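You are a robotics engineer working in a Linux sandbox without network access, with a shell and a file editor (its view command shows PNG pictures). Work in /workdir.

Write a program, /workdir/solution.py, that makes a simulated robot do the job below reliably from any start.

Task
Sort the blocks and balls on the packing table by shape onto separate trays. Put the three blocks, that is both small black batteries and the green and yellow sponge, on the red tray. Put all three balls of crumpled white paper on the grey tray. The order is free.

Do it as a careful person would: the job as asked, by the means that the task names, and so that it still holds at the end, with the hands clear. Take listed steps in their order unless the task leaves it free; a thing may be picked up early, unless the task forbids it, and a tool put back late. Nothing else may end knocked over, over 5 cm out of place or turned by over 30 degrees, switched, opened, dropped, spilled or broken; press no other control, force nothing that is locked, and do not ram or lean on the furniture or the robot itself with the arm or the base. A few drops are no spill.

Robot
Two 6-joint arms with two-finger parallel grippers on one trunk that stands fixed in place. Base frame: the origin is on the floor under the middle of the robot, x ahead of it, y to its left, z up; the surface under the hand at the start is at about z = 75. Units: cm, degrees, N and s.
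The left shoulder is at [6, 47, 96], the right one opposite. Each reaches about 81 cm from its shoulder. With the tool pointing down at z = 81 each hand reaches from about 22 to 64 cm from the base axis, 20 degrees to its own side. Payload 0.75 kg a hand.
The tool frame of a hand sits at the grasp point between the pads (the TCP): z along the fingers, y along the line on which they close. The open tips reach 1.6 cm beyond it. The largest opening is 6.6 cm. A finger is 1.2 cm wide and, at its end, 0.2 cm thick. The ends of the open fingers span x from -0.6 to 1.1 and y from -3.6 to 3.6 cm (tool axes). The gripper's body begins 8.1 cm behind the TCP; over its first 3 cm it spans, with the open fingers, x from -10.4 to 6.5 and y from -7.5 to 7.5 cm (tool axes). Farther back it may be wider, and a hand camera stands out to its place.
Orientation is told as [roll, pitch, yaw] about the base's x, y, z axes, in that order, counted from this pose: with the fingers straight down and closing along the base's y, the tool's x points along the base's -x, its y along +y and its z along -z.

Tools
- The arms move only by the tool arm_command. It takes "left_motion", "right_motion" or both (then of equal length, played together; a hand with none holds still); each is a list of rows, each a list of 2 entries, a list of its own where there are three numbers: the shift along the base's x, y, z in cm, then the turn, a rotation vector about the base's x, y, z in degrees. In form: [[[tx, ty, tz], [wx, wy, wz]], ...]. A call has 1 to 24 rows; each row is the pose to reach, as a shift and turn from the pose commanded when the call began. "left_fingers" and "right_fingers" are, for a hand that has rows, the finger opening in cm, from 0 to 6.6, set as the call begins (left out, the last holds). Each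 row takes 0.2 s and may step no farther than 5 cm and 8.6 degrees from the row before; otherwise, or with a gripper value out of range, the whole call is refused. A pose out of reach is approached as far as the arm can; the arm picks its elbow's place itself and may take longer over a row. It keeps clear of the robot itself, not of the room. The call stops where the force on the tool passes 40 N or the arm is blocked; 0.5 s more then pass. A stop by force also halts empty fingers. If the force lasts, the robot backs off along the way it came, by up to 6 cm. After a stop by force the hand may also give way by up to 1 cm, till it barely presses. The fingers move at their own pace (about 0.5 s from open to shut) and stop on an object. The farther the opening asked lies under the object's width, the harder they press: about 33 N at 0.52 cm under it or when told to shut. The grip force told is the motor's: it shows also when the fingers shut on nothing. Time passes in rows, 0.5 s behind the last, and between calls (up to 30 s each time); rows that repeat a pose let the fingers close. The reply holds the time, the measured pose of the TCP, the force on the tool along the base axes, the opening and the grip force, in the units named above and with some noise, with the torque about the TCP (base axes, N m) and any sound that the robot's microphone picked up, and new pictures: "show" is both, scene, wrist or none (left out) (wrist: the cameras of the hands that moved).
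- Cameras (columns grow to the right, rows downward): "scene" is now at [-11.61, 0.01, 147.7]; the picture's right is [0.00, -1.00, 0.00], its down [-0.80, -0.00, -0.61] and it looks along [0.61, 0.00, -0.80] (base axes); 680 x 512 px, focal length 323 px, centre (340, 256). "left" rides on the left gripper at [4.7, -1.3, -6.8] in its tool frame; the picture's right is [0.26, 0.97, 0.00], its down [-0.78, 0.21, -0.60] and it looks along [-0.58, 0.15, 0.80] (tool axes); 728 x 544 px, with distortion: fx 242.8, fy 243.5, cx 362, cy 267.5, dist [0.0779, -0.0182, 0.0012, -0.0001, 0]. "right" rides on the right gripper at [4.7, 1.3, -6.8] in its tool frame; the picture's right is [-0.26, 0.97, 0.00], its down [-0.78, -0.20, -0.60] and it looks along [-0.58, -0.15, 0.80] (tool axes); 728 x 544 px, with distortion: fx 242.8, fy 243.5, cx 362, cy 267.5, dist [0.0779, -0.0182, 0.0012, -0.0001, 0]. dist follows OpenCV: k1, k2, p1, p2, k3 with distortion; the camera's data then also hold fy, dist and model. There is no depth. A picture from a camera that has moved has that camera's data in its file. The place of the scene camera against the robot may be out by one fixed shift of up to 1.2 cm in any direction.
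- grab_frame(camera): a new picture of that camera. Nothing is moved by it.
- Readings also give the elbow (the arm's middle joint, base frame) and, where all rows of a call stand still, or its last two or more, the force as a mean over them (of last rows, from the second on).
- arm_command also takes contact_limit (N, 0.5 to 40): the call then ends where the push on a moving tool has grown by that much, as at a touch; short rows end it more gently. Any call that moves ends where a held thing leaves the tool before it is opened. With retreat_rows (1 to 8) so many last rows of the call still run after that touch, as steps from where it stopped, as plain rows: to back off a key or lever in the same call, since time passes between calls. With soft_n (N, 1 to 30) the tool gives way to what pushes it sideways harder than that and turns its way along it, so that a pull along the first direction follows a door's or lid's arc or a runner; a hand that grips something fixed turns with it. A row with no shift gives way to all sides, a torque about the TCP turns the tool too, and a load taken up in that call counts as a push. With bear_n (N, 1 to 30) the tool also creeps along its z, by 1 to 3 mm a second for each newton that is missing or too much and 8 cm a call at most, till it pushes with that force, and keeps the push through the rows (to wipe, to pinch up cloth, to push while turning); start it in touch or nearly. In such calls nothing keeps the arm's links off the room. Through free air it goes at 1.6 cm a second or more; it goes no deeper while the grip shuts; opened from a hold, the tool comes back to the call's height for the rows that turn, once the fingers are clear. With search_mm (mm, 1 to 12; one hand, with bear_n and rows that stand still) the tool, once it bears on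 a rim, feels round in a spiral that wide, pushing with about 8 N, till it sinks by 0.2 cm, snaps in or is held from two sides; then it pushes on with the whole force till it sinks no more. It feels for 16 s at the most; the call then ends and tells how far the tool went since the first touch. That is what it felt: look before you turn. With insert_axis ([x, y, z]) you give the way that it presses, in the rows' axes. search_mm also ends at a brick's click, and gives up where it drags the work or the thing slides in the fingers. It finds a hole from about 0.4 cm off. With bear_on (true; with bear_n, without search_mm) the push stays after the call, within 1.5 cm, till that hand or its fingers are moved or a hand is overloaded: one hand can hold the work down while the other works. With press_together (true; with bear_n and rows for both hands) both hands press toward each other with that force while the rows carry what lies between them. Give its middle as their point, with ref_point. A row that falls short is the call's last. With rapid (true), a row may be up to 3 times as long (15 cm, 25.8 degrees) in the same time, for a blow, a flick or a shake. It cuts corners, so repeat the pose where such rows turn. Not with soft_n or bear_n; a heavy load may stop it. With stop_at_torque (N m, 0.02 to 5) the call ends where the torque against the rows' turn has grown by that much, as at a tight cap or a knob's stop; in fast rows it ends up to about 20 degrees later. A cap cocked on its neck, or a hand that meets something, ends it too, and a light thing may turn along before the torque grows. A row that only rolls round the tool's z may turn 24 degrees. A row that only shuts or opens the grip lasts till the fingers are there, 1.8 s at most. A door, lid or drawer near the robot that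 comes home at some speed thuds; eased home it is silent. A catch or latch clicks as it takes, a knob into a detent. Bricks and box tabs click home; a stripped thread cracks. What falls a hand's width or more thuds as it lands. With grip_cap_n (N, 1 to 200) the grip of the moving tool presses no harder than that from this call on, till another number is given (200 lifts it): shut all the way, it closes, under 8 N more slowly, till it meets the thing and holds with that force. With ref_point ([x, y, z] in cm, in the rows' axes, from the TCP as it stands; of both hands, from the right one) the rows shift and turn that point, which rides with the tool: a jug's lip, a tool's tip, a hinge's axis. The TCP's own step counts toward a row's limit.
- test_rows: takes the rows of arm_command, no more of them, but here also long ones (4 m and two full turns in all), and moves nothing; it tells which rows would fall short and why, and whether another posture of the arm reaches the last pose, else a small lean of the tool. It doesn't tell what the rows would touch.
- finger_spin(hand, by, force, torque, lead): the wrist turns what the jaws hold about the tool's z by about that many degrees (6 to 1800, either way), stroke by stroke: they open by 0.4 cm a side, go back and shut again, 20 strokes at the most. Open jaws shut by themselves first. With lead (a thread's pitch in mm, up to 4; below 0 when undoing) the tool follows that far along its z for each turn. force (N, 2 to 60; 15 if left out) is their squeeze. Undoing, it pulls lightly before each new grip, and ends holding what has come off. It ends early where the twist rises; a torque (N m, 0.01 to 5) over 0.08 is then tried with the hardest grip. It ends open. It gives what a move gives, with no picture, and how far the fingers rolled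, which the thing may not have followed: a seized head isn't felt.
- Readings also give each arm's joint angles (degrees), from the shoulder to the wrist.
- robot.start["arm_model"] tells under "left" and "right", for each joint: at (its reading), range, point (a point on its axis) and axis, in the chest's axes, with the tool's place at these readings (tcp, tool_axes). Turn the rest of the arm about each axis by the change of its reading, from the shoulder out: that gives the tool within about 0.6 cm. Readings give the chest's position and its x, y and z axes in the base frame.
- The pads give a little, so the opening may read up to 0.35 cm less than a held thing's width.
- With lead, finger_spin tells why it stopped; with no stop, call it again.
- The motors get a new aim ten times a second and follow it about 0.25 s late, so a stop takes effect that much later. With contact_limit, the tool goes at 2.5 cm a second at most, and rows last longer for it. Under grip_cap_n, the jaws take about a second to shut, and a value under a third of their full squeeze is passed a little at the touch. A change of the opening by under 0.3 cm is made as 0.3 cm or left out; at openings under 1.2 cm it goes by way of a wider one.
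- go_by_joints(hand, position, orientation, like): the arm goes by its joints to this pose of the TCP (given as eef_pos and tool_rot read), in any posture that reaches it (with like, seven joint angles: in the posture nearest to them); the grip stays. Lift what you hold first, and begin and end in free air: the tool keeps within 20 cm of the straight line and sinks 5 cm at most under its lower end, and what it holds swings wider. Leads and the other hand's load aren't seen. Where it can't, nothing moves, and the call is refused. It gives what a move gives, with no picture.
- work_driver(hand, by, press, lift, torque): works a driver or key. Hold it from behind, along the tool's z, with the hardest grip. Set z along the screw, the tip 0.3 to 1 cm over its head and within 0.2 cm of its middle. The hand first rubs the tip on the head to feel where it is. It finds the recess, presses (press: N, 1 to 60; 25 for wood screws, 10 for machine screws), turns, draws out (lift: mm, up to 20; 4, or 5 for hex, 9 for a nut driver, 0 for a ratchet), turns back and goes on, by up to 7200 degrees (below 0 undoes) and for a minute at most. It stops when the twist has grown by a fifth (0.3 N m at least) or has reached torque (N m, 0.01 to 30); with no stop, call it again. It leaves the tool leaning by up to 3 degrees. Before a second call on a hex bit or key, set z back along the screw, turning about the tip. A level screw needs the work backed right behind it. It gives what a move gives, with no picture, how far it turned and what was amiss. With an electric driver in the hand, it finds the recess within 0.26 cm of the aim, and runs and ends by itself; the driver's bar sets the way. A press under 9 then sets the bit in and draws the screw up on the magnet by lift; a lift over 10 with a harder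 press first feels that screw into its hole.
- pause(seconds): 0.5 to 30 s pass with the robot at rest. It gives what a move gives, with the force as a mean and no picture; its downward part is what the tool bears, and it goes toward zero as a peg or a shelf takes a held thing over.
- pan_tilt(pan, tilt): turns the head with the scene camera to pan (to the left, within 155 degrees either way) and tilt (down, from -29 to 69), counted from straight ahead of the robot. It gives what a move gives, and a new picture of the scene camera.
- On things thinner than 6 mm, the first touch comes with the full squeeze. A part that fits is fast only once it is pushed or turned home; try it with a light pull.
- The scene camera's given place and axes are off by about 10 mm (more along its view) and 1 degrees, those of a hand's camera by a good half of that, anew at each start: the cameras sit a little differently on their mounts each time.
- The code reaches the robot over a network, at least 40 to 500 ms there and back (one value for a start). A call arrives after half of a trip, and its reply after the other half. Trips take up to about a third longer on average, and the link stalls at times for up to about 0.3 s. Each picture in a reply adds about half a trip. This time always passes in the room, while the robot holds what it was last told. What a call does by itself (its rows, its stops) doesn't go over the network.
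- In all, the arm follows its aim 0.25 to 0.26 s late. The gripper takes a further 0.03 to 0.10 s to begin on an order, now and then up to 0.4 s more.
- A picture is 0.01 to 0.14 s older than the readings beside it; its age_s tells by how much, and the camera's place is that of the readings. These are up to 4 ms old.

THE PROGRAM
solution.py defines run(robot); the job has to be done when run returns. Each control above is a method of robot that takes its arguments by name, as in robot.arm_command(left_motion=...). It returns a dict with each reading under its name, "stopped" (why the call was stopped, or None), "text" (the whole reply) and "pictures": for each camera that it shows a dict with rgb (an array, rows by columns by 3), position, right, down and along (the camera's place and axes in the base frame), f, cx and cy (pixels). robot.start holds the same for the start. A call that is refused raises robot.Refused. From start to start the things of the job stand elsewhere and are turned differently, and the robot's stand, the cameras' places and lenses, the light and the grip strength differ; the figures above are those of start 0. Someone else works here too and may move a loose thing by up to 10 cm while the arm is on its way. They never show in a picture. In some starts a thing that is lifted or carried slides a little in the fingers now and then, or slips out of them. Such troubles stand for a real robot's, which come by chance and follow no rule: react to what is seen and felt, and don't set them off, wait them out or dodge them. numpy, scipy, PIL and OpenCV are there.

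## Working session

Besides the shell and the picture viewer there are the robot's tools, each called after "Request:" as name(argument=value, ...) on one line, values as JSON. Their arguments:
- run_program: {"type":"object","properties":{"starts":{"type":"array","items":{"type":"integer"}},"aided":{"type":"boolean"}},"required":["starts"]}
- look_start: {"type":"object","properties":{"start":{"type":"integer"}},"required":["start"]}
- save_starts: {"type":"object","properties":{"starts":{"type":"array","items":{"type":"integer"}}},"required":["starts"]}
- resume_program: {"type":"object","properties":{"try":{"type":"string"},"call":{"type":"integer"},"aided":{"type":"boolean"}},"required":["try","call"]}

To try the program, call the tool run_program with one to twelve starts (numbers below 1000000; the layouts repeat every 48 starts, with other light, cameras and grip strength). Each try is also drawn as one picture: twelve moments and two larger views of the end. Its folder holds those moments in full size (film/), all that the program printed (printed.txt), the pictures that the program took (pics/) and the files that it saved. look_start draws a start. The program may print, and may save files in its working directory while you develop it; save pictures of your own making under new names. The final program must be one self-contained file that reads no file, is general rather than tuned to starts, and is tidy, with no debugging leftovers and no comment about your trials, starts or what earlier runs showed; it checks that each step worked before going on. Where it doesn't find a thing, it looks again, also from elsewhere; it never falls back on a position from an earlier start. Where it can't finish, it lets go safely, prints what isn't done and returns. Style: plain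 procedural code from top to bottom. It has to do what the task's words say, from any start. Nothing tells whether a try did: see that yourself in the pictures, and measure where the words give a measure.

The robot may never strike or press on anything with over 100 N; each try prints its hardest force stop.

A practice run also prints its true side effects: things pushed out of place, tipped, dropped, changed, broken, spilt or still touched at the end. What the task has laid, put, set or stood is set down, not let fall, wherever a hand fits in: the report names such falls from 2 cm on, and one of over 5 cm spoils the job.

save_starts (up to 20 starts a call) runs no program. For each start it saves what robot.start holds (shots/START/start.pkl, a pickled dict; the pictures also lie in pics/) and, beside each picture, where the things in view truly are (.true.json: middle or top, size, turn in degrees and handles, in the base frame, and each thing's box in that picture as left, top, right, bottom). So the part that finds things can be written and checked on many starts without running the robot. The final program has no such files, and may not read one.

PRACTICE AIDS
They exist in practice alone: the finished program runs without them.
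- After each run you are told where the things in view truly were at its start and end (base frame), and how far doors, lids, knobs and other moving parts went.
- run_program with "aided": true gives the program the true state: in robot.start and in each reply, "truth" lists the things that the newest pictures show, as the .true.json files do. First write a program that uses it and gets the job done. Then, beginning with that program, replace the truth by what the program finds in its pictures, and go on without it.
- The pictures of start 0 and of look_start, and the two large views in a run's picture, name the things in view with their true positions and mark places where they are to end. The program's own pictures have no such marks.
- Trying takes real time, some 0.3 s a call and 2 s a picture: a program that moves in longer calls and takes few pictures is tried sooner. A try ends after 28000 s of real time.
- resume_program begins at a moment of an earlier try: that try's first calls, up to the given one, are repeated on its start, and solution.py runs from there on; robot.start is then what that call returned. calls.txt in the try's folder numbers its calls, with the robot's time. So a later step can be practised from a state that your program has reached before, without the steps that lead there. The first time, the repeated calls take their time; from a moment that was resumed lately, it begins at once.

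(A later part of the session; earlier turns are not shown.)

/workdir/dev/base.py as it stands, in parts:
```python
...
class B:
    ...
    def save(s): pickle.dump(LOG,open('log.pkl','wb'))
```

Request:
run_program(starts=[1094,1095,1096,1097,1098,1099,1100,1101,1102,1103,1104,1105])

```text
start 1094: the program ran to its end; ended at 358 s after 248 calls; force stops 0; side effects: none; picture: runs/089_start1094/film.png
truly, at the start (base frame, cm): printer battery middle [37.6, -14.9, 76.5], turned -28.0 degrees; red tray top [70.1, -13.2, 75.3], turned -86.0 degrees; printer battery middle [28.6, 0.2, 76.5], turned 100.0 degrees; sponge middle [27.9, -31.4, 76.6]; crumpled wrapper middle [44.9, 18.5, 77.0], turned -80.0 degrees; grey tray top [63.0, 11.5, 75.4], turned -90.0 degrees; paper ball middle [42.0, 4.2, 77.2], turned 134.0 degrees; paper ball middle [34.9, 26.0, 77.2], turned -106.0 degrees; green pass sticker middle [55.0, 25.1, 75.1], turned -90.0 degrees; green pass sticker middle [60.0, 25.5, 75.1], turned -80.0 degrees; sticker sheet middle [60.0, 25.5, 75.0], turned -86.0 degrees; grey tray middle [63.0, 11.5, 76.5], turned -90.0 degrees; green pass sticker middle [65.0, 25.8, 75.1], turned -70.0 degrees; mailer box left flap middle [65.7, -25.4, 80.8], turned to 180.1 degrees (shut 0.0, open 180.0)
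truly, at the end (base frame, cm): printer battery middle [60.8, -8.7, 76.9], turned -69.0 degrees; red tray top [70.1, -13.2, 75.3], turned -86.0 degrees; printer battery middle [59.8, -16.7, 76.9], turned 94.0 degrees; sponge middle [69.6, -13.6, 77.0]; crumpled wrapper middle [59.0, 15.9, 77.4], turned -21.0 degrees; grey tray top [63.0, 11.5, 75.4], turned -90.0 degrees; paper ball middle [65.8, 13.3, 77.7], turned 133.0 degrees; paper ball middle [57.7, 7.9, 77.7], turned -142.0 degrees; parcel scale tare button middle [53.7, 39.1, 76.9], slid to -0.0 (shut 0.0, open 0.2); mailer box right flap middle [66.9, -52.7, 82.6], turned to 152.1 degrees (shut 0.0, open 180.0); parcel scale middle [64.5, 46.5, 75.9], turned -90.0 degrees; short wrapped lamp middle [64.2, -37.5, 77.4], turned -87.0 degrees; long wrapped lamp middle [66.9, -46.4, 77.4], turned -87.0 degrees; long wrapped lamp middle [66.1, -41.7, 77.4], turned -87.0 degrees; mailer box middle [65.9, -39.5, 78.0], turned -87.0 degrees
truly, parts that move: mailer box left flap turns from 0 (shut) to 180 (open) degrees: 180.1 at the start, 176.5 to 180.6 on the way, 176.5 at the end; mailer box right flap turns from 0 (shut) to 180 (open) degrees: 152 at the start, 152 to 152.1 on the way, 152.1 at the end; parcel scale tare button slides from 0 (shut) to 2 (open) mm: -0 at the start, -0 to -0 on the way, -0 at the end; mailer box lid turns from 0 (shut) to 180 (open) degrees: 181.3 at the start, 181.3 to 181.3 on the way, 181.3 at the end
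Done: the blocks are on the red tray, the balls on the grey tray.

start 1095: the program ran to its end; ended at 469 s after 324 calls; force stops 0; side effects: none; picture: runs/089_start1095/film.png
truly, at the start (base frame, cm): printer battery middle [42.7, -16.2, 76.5], turned -54.0 degrees; red tray top [65.0, -10.0, 75.3], turned -90.0 degrees; printer battery middle [32.3, 10.6, 76.5], turned -57.0 degrees; sponge middle [28.1, -27.0, 76.6]; crumpled wrapper middle [40.3, 20.2, 77.0], turned 164.0 degrees; grey tray top [63.0, 11.5, 75.4], turned -90.0 degrees; paper ball middle [38.3, -5.3, 77.2], turned 140.0 degrees; paper ball middle [42.6, 31.9, 77.2], turned -16.0 degrees; green pass sticker middle [55.0, 25.1, 75.1], turned -90.0 degrees; parcel scale tare button middle [53.7, 39.1, 76.9], slid to -0.0 (shut 0.0, open 0.2); green pass sticker middle [60.0, 25.5, 75.1], turned -80.0 degrees; sticker sheet middle [60.0, 25.5, 75.0], turned -86.0 degrees; grey tray middle [63.0, 11.5, 76.5], turned -90.0 degrees; green pass sticker middle [65.0, 25.8, 75.1], turned -70.0 degrees; mailer box left flap middle [65.7, -25.4, 80.8], turned to 180.1 degrees (shut 0.0, open 180.0); red tray middle [65.0, -10.0, 77.5], turned -90.0 degrees
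truly, at the end (base frame, cm): printer battery middle [55.1, -15.1, 76.9], turned -87.0 degrees; red tray top [65.0, -10.0, 75.3], turned -90.0 degrees; printer battery middle [54.5, -8.1, 76.9], turned -71.0 degrees; sponge middle [65.4, -11.6, 77.0]; crumpled wrapper middle [57.1, 8.6, 77.4], turned 147.0 degrees; grey tray top [62.4, 12.0, 75.4], turned -89.0 degrees; paper ball middle [64.5, 15.7, 77.7], turned 155.0 degrees; paper ball middle [55.9, 16.6, 77.7], turned -51.0 degrees; mailer box right flap middle [66.7, -52.4, 82.6], turned to 152.0 degrees (shut 0.0, open 180.0); parcel scale middle [64.5, 46.5, 75.9], turned -90.0 degrees; long wrapped lamp middle [66.8, -46.1, 77.4], turned -88.0 degrees; short wrapped lamp middle [64.3, -37.3, 77.4], turned -88.0 degrees; long wrapped lamp middle [66.1, -41.5, 77.4], turned -88.0 degrees; mailer box middle [66.0, -39.2, 78.0], turned -88.0 degrees
truly, parts that move: parcel scale tare button slides from 0 (shut) to 2 (open) mm: -0 at the start, -0 to -0 on the way, -0 at the end; mailer box left flap turns from 0 (shut) to 180 (open) degrees: 180.1 at the start, 180.1 to 180.1 on the way, 180.1 at the end; mailer box right flap turns from 0 (shut) to 180 (open) degrees: 152 at the start, 152 to 152 on the way, 152 at the end; mailer box lid turns from 0 (shut) to 180 (open) degrees: 180.4 at the start, 180.4 to 180.4 on the way, 180.4 at the end
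Done: the blocks are on the red tray, the balls on the grey tray.

start 1096: the program ran to its end; ended at 400 s after 268 calls; force stops 0; side effects: none; picture: runs/089_start1096/film.png
truly, at the start (base frame, cm): printer battery middle [29.8, -22.6, 76.5], turned 165.0 degrees; red tray top [55.1, -12.5, 75.3], turned 85.0 degrees; printer battery middle [22.9, 15.1, 76.5], turned 170.0 degrees; sponge middle [26.8, -39.3, 76.6]; crumpled wrapper middle [33.0, 19.1, 77.0], turned -108.0 degrees; grey tray top [53.0, 11.5, 75.4], turned -90.0 degrees; paper ball middle [30.9, 6.6, 77.2], turned -30.0 degrees; paper ball middle [28.0, 31.0, 77.2], turned -118.0 degrees; green pass sticker middle [45.0, 25.1, 75.1], turned -90.0 degrees; green pass sticker middle [50.0, 25.5, 75.1], turned -80.0 degrees; sticker sheet middle [50.0, 25.5, 75.0], turned -86.0 degrees; grey tray middle [53.0, 11.5, 76.5], turned -90.0 degrees; parcel scale tare button middle [43.7, 39.1, 76.9], slid to -0.0 (shut 0.0, open 0.2); green pass sticker middle [55.0, 25.8, 75.1], turned -70.0 degrees; marker pen middle [66.0, 27.0, 75.9], turned -70.0 degrees; red tray middle [55.1, -12.5, 77.5], turned 85.0 degrees
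truly, at the end (base frame, cm): printer battery middle [44.4, -16.7, 76.9], turned 85.0 degrees; red tray top [55.1, -12.5, 75.3], turned 85.0 degrees; printer battery middle [45.8, -8.6, 76.9], turned 132.0 degrees; sponge middle [53.5, -12.6, 77.0]; crumpled wrapper middle [48.3, 9.0, 77.4], turned -1.0 degrees; grey tray top [53.0, 11.5, 75.4], turned -90.0 degrees; paper ball middle [55.6, 15.7, 77.7], turned -48.0 degrees; paper ball middle [47.1, 16.2, 77.7], turned -163.0 degrees; mailer box right flap middle [56.7, -52.4, 82.6], turned to 152.0 degrees (shut 0.0, open 180.0); long wrapped lamp middle [56.8, -46.1, 77.4], turned -88.0 degrees; long wrapped lamp middle [56.1, -41.5, 77.4], turned -88.0 degrees; short wrapped lamp middle [54.3, -37.3, 77.4], turned -88.0 degrees; parcel scale middle [54.5, 46.5, 75.9], turned -90.0 degrees; mailer box middle [56.0, -39.2, 78.0], turned -88.0 degrees; long wrapped lamp middle [55.6, -32.3, 77.4], turned -89.0 degrees; blue bin middle [60.0, -73.2, 81.5], turned -96.0 degrees
truly, parts that move: parcel scale tare button slides from 0 (shut) to 2 (open) mm: -0 at the start, -0 to -0 on the way, -0 at the end; mailer box left flap turns from 0 (shut) to 180 (open) degrees: 180.1 at the start, 180.1 to 180.1 on the way, 180.1 at the end; mailer box right flap turns from 0 (shut) to 180 (open) degrees: 152 at the start, 152 to 152 on the way, 152 at the end
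Done: the blocks are on the red tray, the balls on the grey tray.

start 1097: the program ran to its end; ended at 353 s after 251 calls; force stops 0; side effects: none; picture: runs/089_start1097/film.png
truly, at the start (base frame, cm): printer battery middle [36.8, -12.7, 76.5], turned -137.0 degrees; red tray top [60.0, -15.0, 75.3], turned -90.0 degrees; printer battery middle [23.9, 1.6, 76.5], turned 165.0 degrees; sponge middle [36.1, -40.6, 76.6]; crumpled wrapper middle [35.2, 12.9, 77.0], turned -91.0 degrees; grey tray top [58.0, 6.5, 75.4], turned -90.0 degrees; paper ball middle [27.3, -12.2, 77.2], turned 62.0 degrees; paper ball middle [39.1, 29.5, 77.2], turned -88.0 degrees; mailer box left flap middle [60.7, -30.4, 80.8], turned to 180.1 degrees (shut 0.0, open 180.0); green pass sticker middle [50.0, 20.1, 75.1], turned -90.0 degrees; green pass sticker middle [55.0, 20.5, 75.1], turned -80.0 degrees; sticker sheet middle [55.0, 20.5, 75.0], turned -86.0 degrees; grey tray middle [58.0, 6.5, 76.5], turned -90.0 degrees; long wrapped lamp middle [60.6, -37.3, 77.4], turned -89.0 degrees; short wrapped lamp middle [59.3, -42.3, 77.4], turned -88.0 degrees; red tray middle [60.0, -15.0, 77.5], turned -90.0 degrees
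truly, at the end (base frame, cm): printer battery middle [49.1, -10.9, 76.9], turned 89.0 degrees; red tray top [60.0, -15.0, 75.3], turned -90.0 degrees; printer battery middle [49.7, -18.6, 76.9], turned 105.0 degrees; sponge middle [60.0, -17.0, 77.0]; crumpled wrapper middle [63.5, 9.5, 77.4], turned -27.0 degrees; grey tray top [58.0, 6.5, 75.4], turned -90.0 degrees; paper ball middle [52.5, 3.8, 77.7], turned 118.0 degrees; paper ball middle [52.6, 11.4, 77.7], turned -129.0 degrees; mailer box right flap middle [61.7, -57.4, 82.6], turned to 152.0 degrees (shut 0.0, open 180.0); short wrapped lamp middle [59.3, -42.3, 77.4], turned -88.0 degrees; long wrapped lamp middle [61.1, -46.5, 77.4], turned -88.0 degrees; long wrapped lamp middle [61.8, -51.2, 77.4], turned -88.0 degrees; parcel scale middle [59.5, 41.5, 75.9], turned -90.0 degrees; mailer box middle [60.9, -44.2, 78.0], turned -88.0 degrees; long wrapped lamp middle [60.6, -37.3, 77.4], turned -89.0 degrees; mailer box left flap middle [60.7, -30.4, 80.8], turned to 180.1 degrees (shut 0.0, open 180.0)
truly, parts that move: mailer box left flap turns from 0 (shut) to 180 (open) degrees: 180.1 at the start, 180.1 to 180.1 on the way, 180.1 at the end; parcel scale tare button slides from 0 (shut) to 2 (open) mm: -0 at the start, -0 to -0 on the way, -0 at the end; mailer box right flap turns from 0 (shut) to 180 (open) degrees: 152 at the start, 152 to 152 on the way, 152 at the end; mailer box lid turns from 0 (shut) to 180 (open) degrees: 180.4 at the start, 180.4 to 180.4 on the way, 180.4 at the end
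Done: the blocks are on the red tray, the balls on the grey tray.

start 1098: the program ran to its end; ended at 388 s after 259 calls; force stops 0; side effects: none; picture: runs/089_start1098/film.png
truly, at the start (base frame, cm): printer battery middle [24.8, -21.6, 76.5], turned 155.0 degrees; red tray top [56.1, -18.3, 75.3], turned -97.0 degrees; printer battery middle [26.6, 1.4, 76.5], turned 50.0 degrees; sponge middle [29.9, -45.3, 76.6]; crumpled wrapper middle [28.2, 23.1, 77.0], turned -101.0 degrees; grey tray top [58.0, 6.5, 75.4], turned -90.0 degrees; paper ball middle [26.7, -7.1, 77.2], turned 13.0 degrees; paper ball middle [36.8, 29.2, 77.2], turned -158.0 degrees; red tray middle [56.1, -18.3, 77.5], turned -97.0 degrees; green pass sticker middle [50.0, 20.1, 75.1], turned -90.0 degrees; mailer box left flap middle [60.7, -30.4, 80.8], turned to 180.1 degrees (shut 0.0, open 180.0); green pass sticker middle [55.0, 20.5, 75.1], turned -80.0 degrees; sticker sheet middle [55.0, 20.5, 75.0], turned -86.0 degrees; parcel scale tare button middle [48.8, 34.0, 76.9], slid to -0.0 (shut 0.0, open 0.2); grey tray middle [58.0, 6.5, 76.5], turned -90.0 degrees; green pass sticker middle [60.0, 20.8, 75.1], turned -70.0 degrees
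truly, at the end (base frame, cm): printer battery middle [45.2, -21.0, 76.9], turned 87.0 degrees; red tray top [56.1, -18.3, 75.3], turned -97.0 degrees; printer battery middle [47.0, -12.6, 76.9], turned -37.0 degrees; sponge middle [54.7, -16.0, 77.0]; crumpled wrapper middle [62.9, 10.5, 77.4], turned -29.0 degrees; grey tray top [58.0, 6.5, 75.4], turned -90.0 degrees; paper ball middle [54.0, 2.7, 77.7], turned 88.0 degrees; paper ball middle [52.0, 11.3, 77.7], turned 176.0 degrees; mailer box right flap middle [61.7, -57.4, 82.6], turned to 152.0 degrees (shut 0.0, open 180.0); short wrapped lamp middle [59.3, -42.3, 77.4], turned -88.0 degrees; long wrapped lamp middle [61.1, -46.5, 77.4], turned -88.0 degrees; long wrapped lamp middle [61.8, -51.2, 77.4], turned -88.0 degrees; mailer box middle [60.9, -44.2, 78.0], turned -88.0 degrees; parcel scale middle [59.5, 41.5, 75.9], turned -90.0 degrees; long wrapped lamp middle [60.6, -37.3, 77.4], turned -89.0 degrees; mailer box left flap middle [60.7, -30.4, 80.8], turned to 180.1 degrees (shut 0.0, open 180.0)
truly, parts that move: mailer box left flap turns from 0 (shut) to 180 (open) degrees: 180.1 at the start, 180.1 to 180.1 on the way, 180.1 at the end; parcel scale tare button slides from 0 (shut) to 2 (open) mm: -0 at the start, -0 to -0 on the way, -0 at the end; mailer box right flap turns from 0 (shut) to 180 (open) degrees: 152 at the start, 152 to 152 on the way, 152 at the end
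Done: the blocks are on the red tray, the balls on the grey tray.

start 1099: the program ran to its end; ended at 366 s after 272 calls; force stops 0; side effects: none; picture: runs/089_start1099/film.png
truly, at the start (base frame, cm): printer battery middle [23.6, -20.9, 76.5], turned 136.0 degrees; red tray top [60.0, -10.0, 75.3], turned -90.0 degrees; printer battery middle [35.9, 5.9, 76.5], turned -78.0 degrees; sponge middle [37.7, -36.3, 76.6]; crumpled wrapper middle [29.0, 16.5, 77.0], turned -64.0 degrees; grey tray top [58.0, 11.5, 75.4], turned -90.0 degrees; paper ball middle [31.6, -5.9, 77.2], turned 98.0 degrees; paper ball middle [39.5, 27.6, 77.2], turned -17.0 degrees; mailer box left flap middle [60.7, -25.4, 80.8], turned to 180.1 degrees (shut 0.0, open 180.0); green pass sticker middle [50.0, 25.1, 75.1], turned -90.0 degrees; red tray middle [60.0, -10.0, 77.5], turned -90.0 degrees; long wrapped lamp middle [60.6, -32.3, 77.4], turned -89.0 degrees; grey tray middle [58.0, 11.5, 76.5], turned -90.0 degrees; short wrapped lamp middle [59.3, -37.3, 77.4], turned -88.0 degrees; green pass sticker middle [55.0, 25.5, 75.1], turned -80.0 degrees; sticker sheet middle [55.0, 25.5, 75.0], turned -86.0 degrees
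truly, at the end (base frame, cm): printer battery middle [48.1, -14.7, 76.9], turned -177.0 degrees; red tray top [59.8, -10.1, 75.3], turned -90.0 degrees; printer battery middle [49.9, -6.5, 76.9], turned -87.0 degrees; sponge middle [57.3, -13.3, 77.0]; crumpled wrapper middle [52.8, 9.0, 77.4], turned -3.0 degrees; grey tray top [57.7, 11.4, 75.3], turned -90.0 degrees; paper ball middle [60.9, 15.0, 77.6], turned 108.0 degrees; paper ball middle [52.1, 16.0, 77.6], turned -51.0 degrees; mailer box right flap middle [61.7, -52.4, 82.6], turned to 152.0 degrees (shut 0.0, open 180.0); parcel scale middle [59.5, 46.5, 75.9], turned -90.0 degrees; long wrapped lamp middle [61.8, -46.2, 77.4], turned -88.0 degrees; long wrapped lamp middle [61.1, -41.5, 77.4], turned -88.0 degrees; short wrapped lamp middle [59.3, -37.3, 77.4], turned -88.0 degrees; mailer box middle [60.9, -39.2, 78.0], turned -88.0 degrees; long wrapped lamp middle [60.6, -32.3, 77.4], turned -89.0 degrees; green pass sticker middle [50.0, 25.1, 75.1], turned -90.0 degrees
truly, parts that move: mailer box left flap turns from 0 (shut) to 180 (open) degrees: 180.1 at the start, 180.1 to 180.1 on the way, 180.1 at the end; mailer box right flap turns from 0 (shut) to 180 (open) degrees: 152 at the start, 152 to 152 on the way, 152 at the end; parcel scale tare button slides from 0 (shut) to 2 (open) mm: -0 at the start, -0 to -0 on the way, -0 at the end; mailer box lid turns from 0 (shut) to 180 (open) degrees: 180.4 at the start, 180.4 to 180.4 on the way, 180.4 at the end
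Done: the blocks are on the red tray, the balls on the grey tray.

start 1100: the program ran to its end; ended at 406 s after 287 calls; force stops 0; side effects: none; picture: runs/089_start1100/film.png
truly, at the start (base frame, cm): printer battery middle [26.8, -17.8, 76.5], turned 47.0 degrees; red tray top [66.3, -12.7, 75.3], turned 91.0 degrees; printer battery middle [43.2, 0.1, 76.5], turned -149.0 degrees; sponge middle [39.6, -38.4, 76.6]; crumpled wrapper middle [28.5, 22.1, 77.0], turned 98.0 degrees; grey tray top [63.0, 11.5, 75.4], turned -90.0 degrees; paper ball middle [41.6, -9.0, 77.2], turned -40.0 degrees; paper ball middle [34.7, 33.4, 77.2], turned 25.0 degrees; mailer box left flap middle [65.7, -25.4, 80.8], turned to 180.1 degrees (shut 0.0, open 180.0); long wrapped lamp middle [65.6, -32.3, 77.4], turned -89.0 degrees; red tray middle [66.3, -12.7, 77.5], turned 91.0 degrees; short wrapped lamp middle [64.3, -37.3, 77.4], turned -88.0 degrees; mailer box middle [65.9, -39.2, 78.0], turned -88.0 degrees; green pass sticker middle [55.0, 25.1, 75.1], turned -90.0 degrees
truly, at the end (base frame, cm): printer battery middle [56.9, -7.2, 76.9], turned -58.0 degrees; red tray top [66.3, -12.7, 75.3], turned 91.0 degrees; printer battery middle [56.0, -16.1, 76.9], turned 109.0 degrees; sponge middle [64.6, -11.0, 77.0]; crumpled wrapper middle [57.3, 8.6, 77.4], turned 178.0 degrees; grey tray top [62.9, 11.6, 75.4], turned -90.0 degrees; paper ball middle [63.2, 15.5, 77.7], turned -11.0 degrees; paper ball middle [55.9, 16.3, 77.7], turned 38.0 degrees; mailer box right flap middle [66.7, -52.4, 82.6], turned to 152.0 degrees (shut 0.0, open 180.0); parcel scale middle [64.5, 46.5, 75.9], turned -90.0 degrees; long wrapped lamp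 middle [66.8, -46.2, 77.4], turned -88.0 degrees; short wrapped lamp middle [64.3, -37.3, 77.4], turned -88.0 degrees; long wrapped lamp middle [66.1, -41.5, 77.4], turned -88.0 degrees; mailer box middle [65.9, -39.2, 78.0], turned -88.0 degrees
truly, parts that move: mailer box left flap turns from 0 (shut) to 180 (open) degrees: 180.1 at the start, 180.1 to 180.1 on the way, 180.1 at the end; mailer box right flap turns from 0 (shut) to 180 (open) degrees: 152 at the start, 152 to 152 on the way, 152 at the end; parcel scale tare button slides from 0 (shut) to 2 (open) mm: -0 at the start, -0 to -0 on the way, -0 at the end; mailer box lid turns from 0 (shut) to 180 (open) degrees: 180.4 at the start, 180.4 to 180.4 on the way, 180.4 at the end
Done: the blocks are on the red tray, the balls on the grey tray.

start 1101: the program ran to its end; ended at 499 s after 315 calls; force stops 0; side effects: none; picture: runs/089_start1101/film.png
truly, at the start (base frame, cm): printer battery middle [37.2, 2.6, 76.5], turned 90.0 degrees; red tray top [62.0, -9.5, 75.3], turned -86.0 degrees; printer battery middle [37.5, 14.6, 76.5], turned 47.0 degrees; sponge middle [36.7, -34.9, 76.6]; crumpled wrapper middle [23.6, 18.6, 77.0], turned 142.0 degrees; grey tray top [58.0, 16.5, 75.4], turned -90.0 degrees; paper ball middle [29.2, 2.4, 77.2], turned 171.0 degrees; paper ball middle [38.0, 28.0, 77.2], turned -30.0 degrees; green pass sticker middle [50.0, 30.1, 75.1], turned -90.0 degrees; green pass sticker middle [55.0, 30.5, 75.1], turned -80.0 degrees; sticker sheet middle [55.0, 30.5, 75.0], turned -86.0 degrees; parcel scale tare button middle [48.8, 44.0, 76.9], slid to -0.0 (shut 0.0, open 0.2); mailer box left flap middle [60.7, -20.4, 80.8],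 turned to 180.1 degrees (shut 0.0, open 180.0); green pass sticker middle [60.0, 30.8, 75.1], turned -70.0 degrees; grey tray middle [58.0, 16.5, 76.5], turned -90.0 degrees; long wrapped lamp middle [60.6, -27.3, 77.4], turned -89.0 degrees
truly, at the end (base frame, cm): printer battery middle [51.4, -4.3, 76.9], turned 109.0 degrees; red tray top [62.0, -9.5, 75.3], turned -86.0 degrees; printer battery middle [51.5, -12.3, 76.9], turned -87.0 degrees; sponge middle [61.5, -7.4, 77.0]; crumpled wrapper middle [53.6, 21.0, 77.4], turned 176.0 degrees; grey tray top [58.0, 16.5, 75.4], turned -90.0 degrees; paper ball middle [60.4, 13.0, 77.7], turned 166.0 degrees; paper ball middle [50.9, 10.5, 77.3], turned -63.0 degrees; mailer box right flap middle [62.0, -47.8, 82.6], turned to 152.1 degrees (shut 0.0, open 180.0); parcel scale middle [59.5, 51.5, 75.9], turned -90.0 degrees; long wrapped lamp middle [61.9, -41.4, 77.4], turned -87.0 degrees; green pass sticker middle [50.0, 30.1, 75.1], turned -90.0 degrees; long wrapped lamp middle [61.1, -36.8, 77.4], turned -87.0 degrees; short wrapped lamp middle [59.2, -32.6, 77.4], turned -87.0 degrees; mailer box middle [61.0, -34.6, 78.0], turned -87.0 degrees; blue bin middle [64.9, -68.2, 81.5], turned -96.0 degrees
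truly, parts that move: parcel scale tare button slides from 0 (shut) to 2 (open) mm: -0 at the start, -0 to -0 on the way, -0 at the end; mailer box left flap turns from 0 (shut) to 180 (open) degrees: 180.1 at the start, 180.1 to 182.5 on the way, 182.5 at the end; mailer box right flap turns from 0 (shut) to 180 (open) degrees: 152 at the start, 152 to 152.1 on the way, 152.1 at the end; mailer box lid turns from 0 (shut) to 180 (open) degrees: 180.4 at the start, 180.4 to 180.4 on the way, 180.4 at the end
Done: the blocks are on the red tray, the balls on the grey tray.

start 1102: the program ran to its end; ended at 373 s after 244 calls; force stops 0; side effects: none; picture: runs/089_start1102/film.png
truly, at the start (base frame, cm): printer battery middle [40.4, -23.9, 76.5], turned -6.0 degrees; red tray top [64.7, -11.3, 75.3], turned -90.0 degrees; printer battery middle [31.3, -1.0, 76.5], turned -59.0 degrees; sponge middle [28.3, -26.0, 76.6]; crumpled wrapper middle [38.6, 12.0, 77.0], turned 173.0 degrees; grey tray top [63.0, 11.5, 75.4], turned -90.0 degrees; paper ball middle [40.1, -2.4, 77.2], turned 112.0 degrees; paper ball middle [35.1, 22.8, 77.2], turned 137.0 degrees; mailer box left flap middle [65.7, -25.4, 80.8], turned to 180.1 degrees (shut 0.0, open 180.0); green pass sticker middle [55.0, 25.1, 75.1], turned -90.0 degrees; red tray middle [64.7, -11.3, 77.5], turned -90.0 degrees; long wrapped lamp middle [65.6, -32.3, 77.4], turned -89.0 degrees; short wrapped lamp middle [64.3, -37.3, 77.4], turned -88.0 degrees; green pass sticker middle [60.0, 25.5, 75.1], turned -80.0 degrees; sticker sheet middle [60.0, 25.5, 75.0], turned -86.0 degrees; grey tray middle [63.0, 11.5, 76.5], turned -90.0 degrees
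truly, at the end (base frame, cm): printer battery middle [57.5, -4.9, 76.9], turned -38.0 degrees; red tray top [64.7, -11.3, 75.3], turned -90.0 degrees; printer battery middle [53.2, -13.8, 76.9], turned 0.0 degrees; sponge middle [61.8, -11.0, 77.0]; crumpled wrapper middle [58.6, 7.2, 77.4], turned 158.0 degrees; grey tray top [63.0, 11.5, 75.4], turned -90.0 degrees; paper ball middle [64.6, 14.1, 77.7], turned 112.0 degrees; paper ball middle [57.6, 15.2, 77.7], turned 113.0 degrees; mailer box right flap middle [66.7, -52.4, 82.6], turned to 152.0 degrees (shut 0.0, open 180.0); parcel scale middle [64.5, 46.5, 75.9], turned -90.0 degrees; long wrapped lamp middle [66.8, -46.2, 77.4], turned -88.0 degrees; short wrapped lamp middle [64.3, -37.3, 77.4], turned -88.0 degrees; long wrapped lamp middle [66.1, -41.5, 77.4], turned -88.0 degrees; mailer box middle [65.9, -39.2, 78.0], turned -88.0 degrees
truly, parts that move: mailer box left flap turns from 0 (shut) to 180 (open) degrees: 180.1 at the start, 180.1 to 180.1 on the way, 180.1 at the end; mailer box right flap turns from 0 (shut) to 180 (open) degrees: 152 at the start, 152 to 152 on the way, 152 at the end; parcel scale tare button slides from 0 (shut) to 2 (open) mm: -0 at the start, -0 to -0 on the way, -0 at the end
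Done: the blocks are on the red tray, the balls on the grey tray.

start 1103: the program ran to its end; ended at 423 s after 263 calls; force stops 0; side effects: none; picture: runs/089_start1103/film.png
truly, at the start (base frame, cm): printer battery middle [30.7, -22.9, 76.5], turned -70.0 degrees; red tray top [65.0, -10.0, 75.3], turned -90.0 degrees; printer battery middle [29.5, 7.9, 76.5], turned 7.0 degrees; sponge middle [45.3, -29.7, 76.6]; crumpled wrapper middle [38.5, 17.2, 77.0], turned 171.0 degrees; grey tray top [63.0, 11.5, 75.4], turned -90.0 degrees; paper ball middle [43.0, 7.1, 77.2], turned -148.0 degrees; paper ball middle [35.2, 28.2, 77.2], turned -145.0 degrees; green pass sticker middle [55.0, 25.1, 75.1], turned -90.0 degrees; green pass sticker middle [60.0, 25.5, 75.1], turned -80.0 degrees; sticker sheet middle [60.0, 25.5, 75.0], turned -86.0 degrees; grey tray middle [63.0, 11.5, 76.5], turned -90.0 degrees; green pass sticker middle [65.0, 25.8, 75.1], turned -70.0 degrees; mailer box left flap middle [65.7, -25.4, 80.8], turned to 180.1 degrees (shut 0.0, open 180.0); red tray middle [65.0, -10.0, 77.5], turned -90.0 degrees; parcel scale middle [64.5, 46.5, 75.9], turned -90.0 degrees
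truly, at the end (base frame, cm): printer battery middle [56.1, -5.5, 76.9], turned -76.0 degrees; red tray top [65.0, -10.0, 75.3], turned -90.0 degrees; printer battery middle [53.8, -14.0, 76.9], turned -2.0 degrees; sponge middle [63.9, -11.7, 77.0]; crumpled wrapper middle [58.1, 7.9, 77.4], turned 142.0 degrees; grey tray top [63.0, 11.5, 75.4], turned -90.0 degrees; paper ball middle [65.5, 13.5, 77.7], turned -156.0 degrees; paper ball middle [56.2, 16.3, 77.7], turned -172.0 degrees; mailer box right flap middle [66.7, -52.4, 82.6], turned to 152.0 degrees (shut 0.0, open 180.0); parcel scale middle [64.5, 46.5, 75.9], turned -90.0 degrees; long wrapped lamp middle [66.8, -46.2, 77.4], turned -88.0 degrees; short wrapped lamp middle [64.3, -37.3, 77.4], turned -88.0 degrees; long wrapped lamp middle [66.1, -41.5, 77.4], turned -88.0 degrees; mailer box middle [65.9, -39.2, 78.0], turned -88.0 degrees
truly, parts that move: mailer box left flap turns from 0 (shut) to 180 (open) degrees: 180.1 at the start, 180.1 to 180.1 on the way, 180.1 at the end; mailer box right flap turns from 0 (shut) to 180 (open) degrees: 152 at the start, 152 to 152 on the way, 152 at the end; parcel scale tare button slides from 0 (shut) to 2 (open) mm: -0 at the start, -0 to -0 on the way, -0 at the end; mailer box lid turns from 0 (shut) to 180 (open) degrees: 180.4 at the start, 180.4 to 180.4 on the way, 180.4 at the end
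Done: the blocks are on the red tray, the balls on the grey tray.

start 1104: the program ran to its end; ended at 498 s after 309 calls; force stops 0; side effects: none; picture: runs/089_start1104/film.png
truly, at the start (base frame, cm): printer battery middle [31.6, -13.5, 76.5], turned -71.0 degrees; red tray top [65.0, 0.0, 75.3], turned -90.0 degrees; printer battery middle [42.1, 16.1, 76.5], turned -49.0 degrees; sponge middle [33.1, -26.0, 76.6]; crumpled wrapper middle [46.6, 39.0, 77.0], turned -11.0 degrees; grey tray top [63.0, 21.5, 75.4], turned -90.0 degrees; paper ball middle [29.2, 6.1, 77.2], turned -81.0 degrees; paper ball middle [30.6, 37.8, 77.2], turned 124.0 degrees; green pass sticker middle [55.0, 35.1, 75.1], turned -90.0 degrees; parcel scale tare button middle [53.7, 49.1, 76.9], slid to -0.0 (shut 0.0, open 0.2); green pass sticker middle [60.0, 35.5, 75.1], turned -80.0 degrees; sticker sheet middle [60.0, 35.5, 75.0], turned -86.0 degrees; green pass sticker middle [65.0, 35.8, 75.1], turned -70.0 degrees; grey tray middle [63.0, 21.5, 76.5], turned -90.0 degrees; parcel scale middle [64.5, 56.5, 75.9], turned -90.0 degrees; marker pen middle [76.0, 37.0, 75.9], turned -70.0 degrees
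truly, at the end (base frame, cm): printer battery middle [53.5, -4.6, 76.9], turned -92.0 degrees; red tray top [65.0, 0.0, 75.3], turned -90.0 degrees; printer battery middle [54.0, 5.7, 76.9], turned -88.0 degrees; sponge middle [61.4, 0.3, 77.0]; crumpled wrapper middle [57.8, 19.2, 77.4], turned 3.0 degrees; grey tray top [63.0, 21.5, 75.4], turned -90.0 degrees; paper ball middle [56.5, 26.3, 77.7], turned -91.0 degrees; paper ball middle [65.3, 25.9, 77.7], turned 62.0 degrees; parcel scale tare button middle [53.7, 49.1, 76.9], slid to -0.0 (shut 0.0, open 0.2); green pass sticker middle [55.0, 35.1, 75.1], turned -90.0 degrees; mailer box right flap middle [66.7, -42.4, 82.6], turned to 152.0 degrees (shut 0.0, open 180.0); parcel scale middle [64.5, 56.5, 75.9], turned -90.0 degrees; green pass sticker middle [60.0, 35.5, 75.1], turned -80.0 degrees; sticker sheet middle [60.0, 35.5, 75.0], turned -86.0 degrees
truly, parts that move: parcel scale tare button slides from 0 (shut) to 2 (open) mm: -0 at the start, -0 to -0 on the way, -0 at the end; mailer box right flap turns from 0 (shut) to 180 (open) degrees: 152 at the start, 152 to 152 on the way, 152 at the end; mailer box left flap turns from 0 (shut) to 180 (open) degrees: 180.1 at the start, 180.1 to 180.1 on the way, 180.1 at the end
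Done: the blocks are on the red tray, the balls on the grey tray.

start 1105: the program ran to its end; ended at 415 s after 243 calls; force stops 0; side effects: none; picture: runs/089_start1105/film.png
truly, at the start (base frame, cm): printer battery middle [27.8, -20.8, 76.5], turned -69.0 degrees; red tray top [60.0, -15.0, 75.3], turned -90.0 degrees; printer battery middle [25.1, 1.6, 76.5], turned 150.0 degrees; sponge middle [26.3, -42.2, 76.6]; crumpled wrapper middle [29.7, 12.4, 77.0], turned -114.0 degrees; grey tray top [58.0, 6.5, 75.4], turned -90.0 degrees; paper ball middle [36.8, -8.7, 77.2], turned -130.0 degrees; paper ball middle [38.0, 33.9, 77.2], turned 129.0 degrees; green pass sticker middle [50.0, 20.1, 75.1], turned -90.0 degrees; mailer box left flap middle [60.7, -30.4, 80.8], turned to 180.1 degrees (shut 0.0, open 180.0); green pass sticker middle [55.0, 20.5, 75.1], turned -80.0 degrees; sticker sheet middle [55.0, 20.5, 75.0], turned -86.0 degrees; grey tray middle [58.0, 6.5, 76.5], turned -90.0 degrees; red tray middle [60.0, -15.0, 77.5], turned -90.0 degrees; green pass sticker middle [60.0, 20.8, 75.1], turned -70.0 degrees; long wrapped lamp middle [60.6, -37.3, 77.4], turned -89.0 degrees
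truly, at the end (base frame, cm): printer battery middle [49.1, -10.8, 76.9], turned -85.0 degrees; red tray top [60.0, -15.0, 75.3], turned -90.0 degrees; printer battery middle [49.0, -18.0, 76.9], turned -175.0 degrees; sponge middle [59.3, -18.0, 77.0]; crumpled wrapper middle [53.0, 3.0, 77.4], turned -10.0 degrees; grey tray top [57.9, 6.6, 75.4], turned -90.0 degrees; paper ball middle [59.4, 10.9, 77.7], turned -99.0 degrees; paper ball middle [52.0, 12.5, 77.7], turned 120.0 degrees; mailer box right flap middle [61.7, -57.4, 82.6], turned to 152.0 degrees (shut 0.0, open 180.0); parcel scale tare button middle [48.7, 34.1, 76.9], slid to -0.0 (shut 0.0, open 0.2); short wrapped lamp middle [59.3, -42.3, 77.4], turned -88.0 degrees; long wrapped lamp middle [61.1, -46.5, 77.4], turned -88.0 degrees; long wrapped lamp middle [61.8, -51.1, 77.4], turned -88.0 degrees; mailer box middle [61.0, -44.2, 78.0], turned -88.0 degrees; parcel scale middle [59.5, 41.5, 75.9], turned -90.0 degrees; long wrapped lamp middle [60.6, -37.3, 77.4], turned -89.0 degrees
truly, parts that move: mailer box left flap turns from 0 (shut) to 180 (open) degrees: 180.1 at the start, 180.1 to 180.1 on the way, 180.1 at the end; mailer box right flap turns from 0 (shut) to 180 (open) degrees: 152 at the start, 152 to 152 on the way, 152 at the end; parcel scale tare button slides from 0 (shut) to 2 (open) mm: -0 at the start, -0 to -0 on the way, -0 at the end; mailer box lid turns from 0 (shut) to 180 (open) degrees: 180.4 at the start, 180.4 to 180.4 on the way, 180.4 at the end
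Done: the blocks are on the red tray, the balls on the grey tray.
```

View /workdir/runs/089_start1101/film.png

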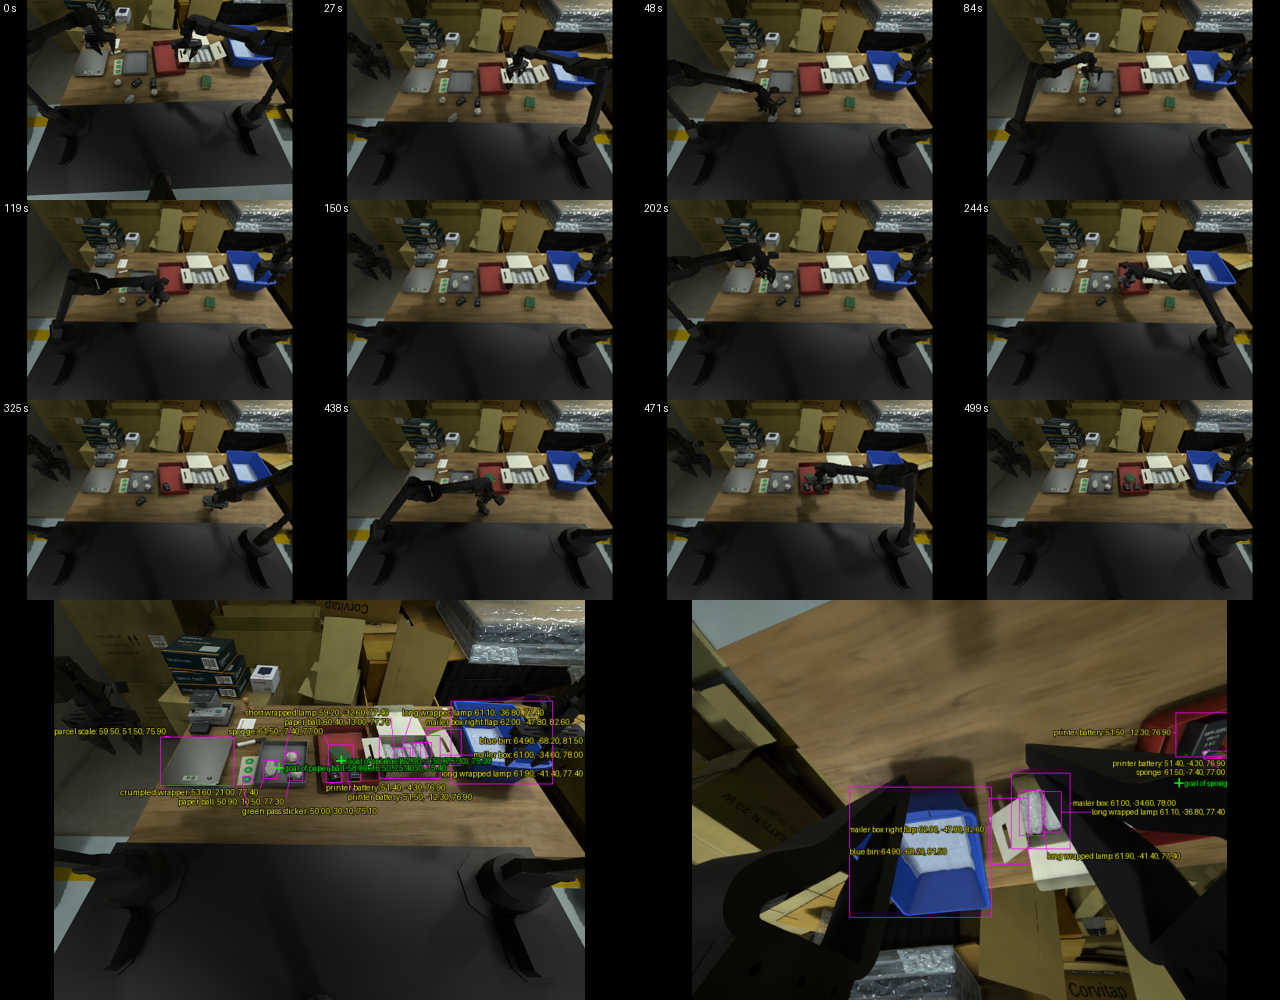

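View /workdir/runs/089_start1095/film.png

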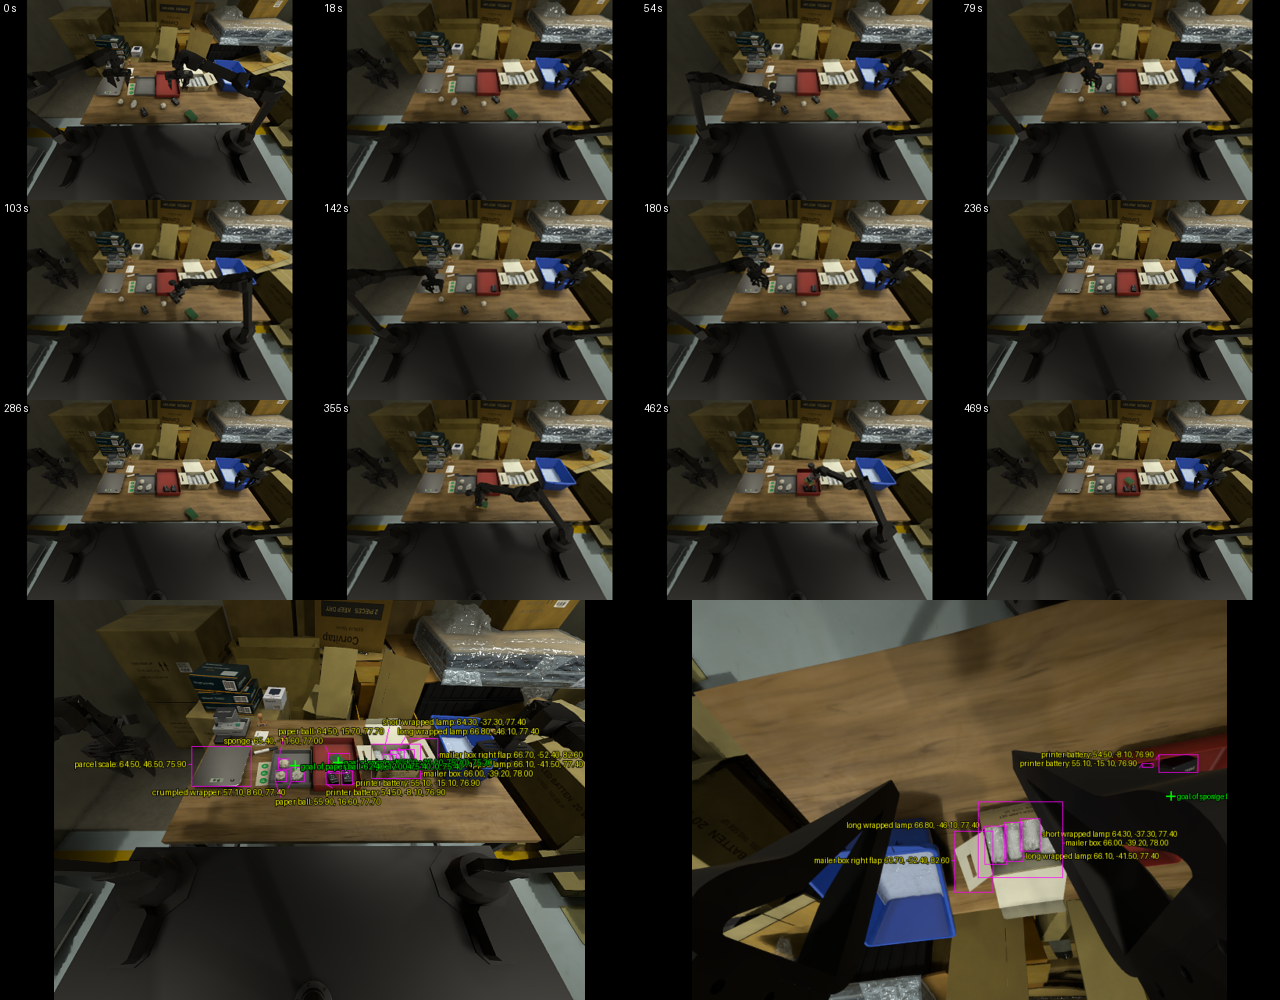

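```bash
cd /workdir && for s in 1095 1101 1104; do echo == $s; cat runs/089_start$s/printed.txt; ls runs/089_start$s; done; ls runs/089_start1101/film; ls runs/089_start1101/pics | wc -l
```

```text
== 1095
Done: the blocks are on the red tray, the balls on the grey tray.
calls.txt
film
film.png
pics
printed.txt
solution.py
== 1101
Done: the blocks are on the red tray, the balls on the grey tray.
calls.txt
film
film.png
pics
printed.txt
solution.py
== 1104
Done: the blocks are on the red tray, the balls on the grey tray.
calls.txt
film
film.png
pics
printed.txt
solution.py
00_0s.png
01_27s.png
02_48s.png
03_84s.png
04_119s.png
05_150s.png
06_202s.png
07_244s.png
08_325s.png
09_438s.png
10_471s.png
11_499s.png
100
```

```bash
cd /workdir && python3 - <<'E'
from PIL import Image
import glob
ims=[]
for s in range(1094,1106):
    f=sorted(glob.glob(f'runs/089_start{s}/film/*.png'))[-1]
    im=Image.open(f).convert('RGB')
    w,h=im.size
    ims.append(im.crop((int(w*.27),int(h*.25),int(w*.75),int(h*.58))).resize((640,330),Image.LANCZOS))
out=Image.new('RGB',(640*3,330*4))
for i,im in enumerate(ims): out.paste(im,((i%3)*640,(i//3)*330))
out.save('/tmp/ends_089.png')
im=Image.open('runs/089_start1101/film/11_499s.png').convert('RGB'); w,h=im.size
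im.crop((int(w*.33),int(h*.3),int(w*.63),int(h*.52))).resize((1200,660),Image.LANCZOS).save('/tmp/end_1101.png')
print(w,h)
E
head -c 1500 runs/089_start1094/calls.txt
```

```text
640 400
1 2.4 s arm_command
2 5.0 s arm_command
3 6.1 s pan_tilt
4 6.3 s grab_frame
5 10.2 s arm_command
6 10.3 s grab_frame
7 12.2 s arm_command
8 12.3 s grab_frame
9 14.8 s arm_command
10 17.6 s arm_command
11 20.0 s arm_command
12 20.1 s grab_frame
13 21.9 s arm_command
14 22.0 s grab_frame
15 24.4 s arm_command
16 26.2 s arm_command
17 26.3 s grab_frame
18 36.1 s arm_command
19 37.3 s arm_command
20 38.3 s arm_command
21 38.4 s grab_frame
22 41.3 s arm_command
23 42.1 s arm_command
24 42.2 s grab_frame
25 44.5 s arm_command
26 45.8 s arm_command
27 47.0 s arm_command
28 48.2 s arm_command
29 49.4 s arm_command
30 50.4 s arm_command
31 53.2 s arm_command
32 55.2 s arm_command
33 56.2 s arm_command
34 57.7 s arm_command
35 60.1 s arm_command
36 61.3 s arm_command
37 62.5 s arm_command
38 63.7 s arm_command
39 64.9 s arm_command
40 66.1 s arm_command
41 67.3 s arm_command
42 68.5 s arm_command
43 69.8 s arm_command
44 71.0 s arm_command
45 72.4 s arm_command
46 74.8 s arm_command
47 76.2 s arm_command
48 77.0 s arm_command
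49 79.2 s arm_command
50 81.5 s arm_command
51 81.5 s grab_frame
52 89.6 s arm_command
53 90.8 s arm_command
54 91.6 s arm_command
55 91.7 s grab_frame
56 94.2 s arm_command
57 94.3 s grab_frame
58 95.8 s arm_command
59 96.6 s arm_command
60 97.8 s arm_command
61 99.0 s arm_command
62 100.2 s arm_command
63 101.5 s arm_command
64 102.7 s arm_command
65 105.5 s arm_command
66 107.3 s arm_command
67 108.3 s arm_command
68 110.5 s arm_command
69 112.1 s arm_command
7
```

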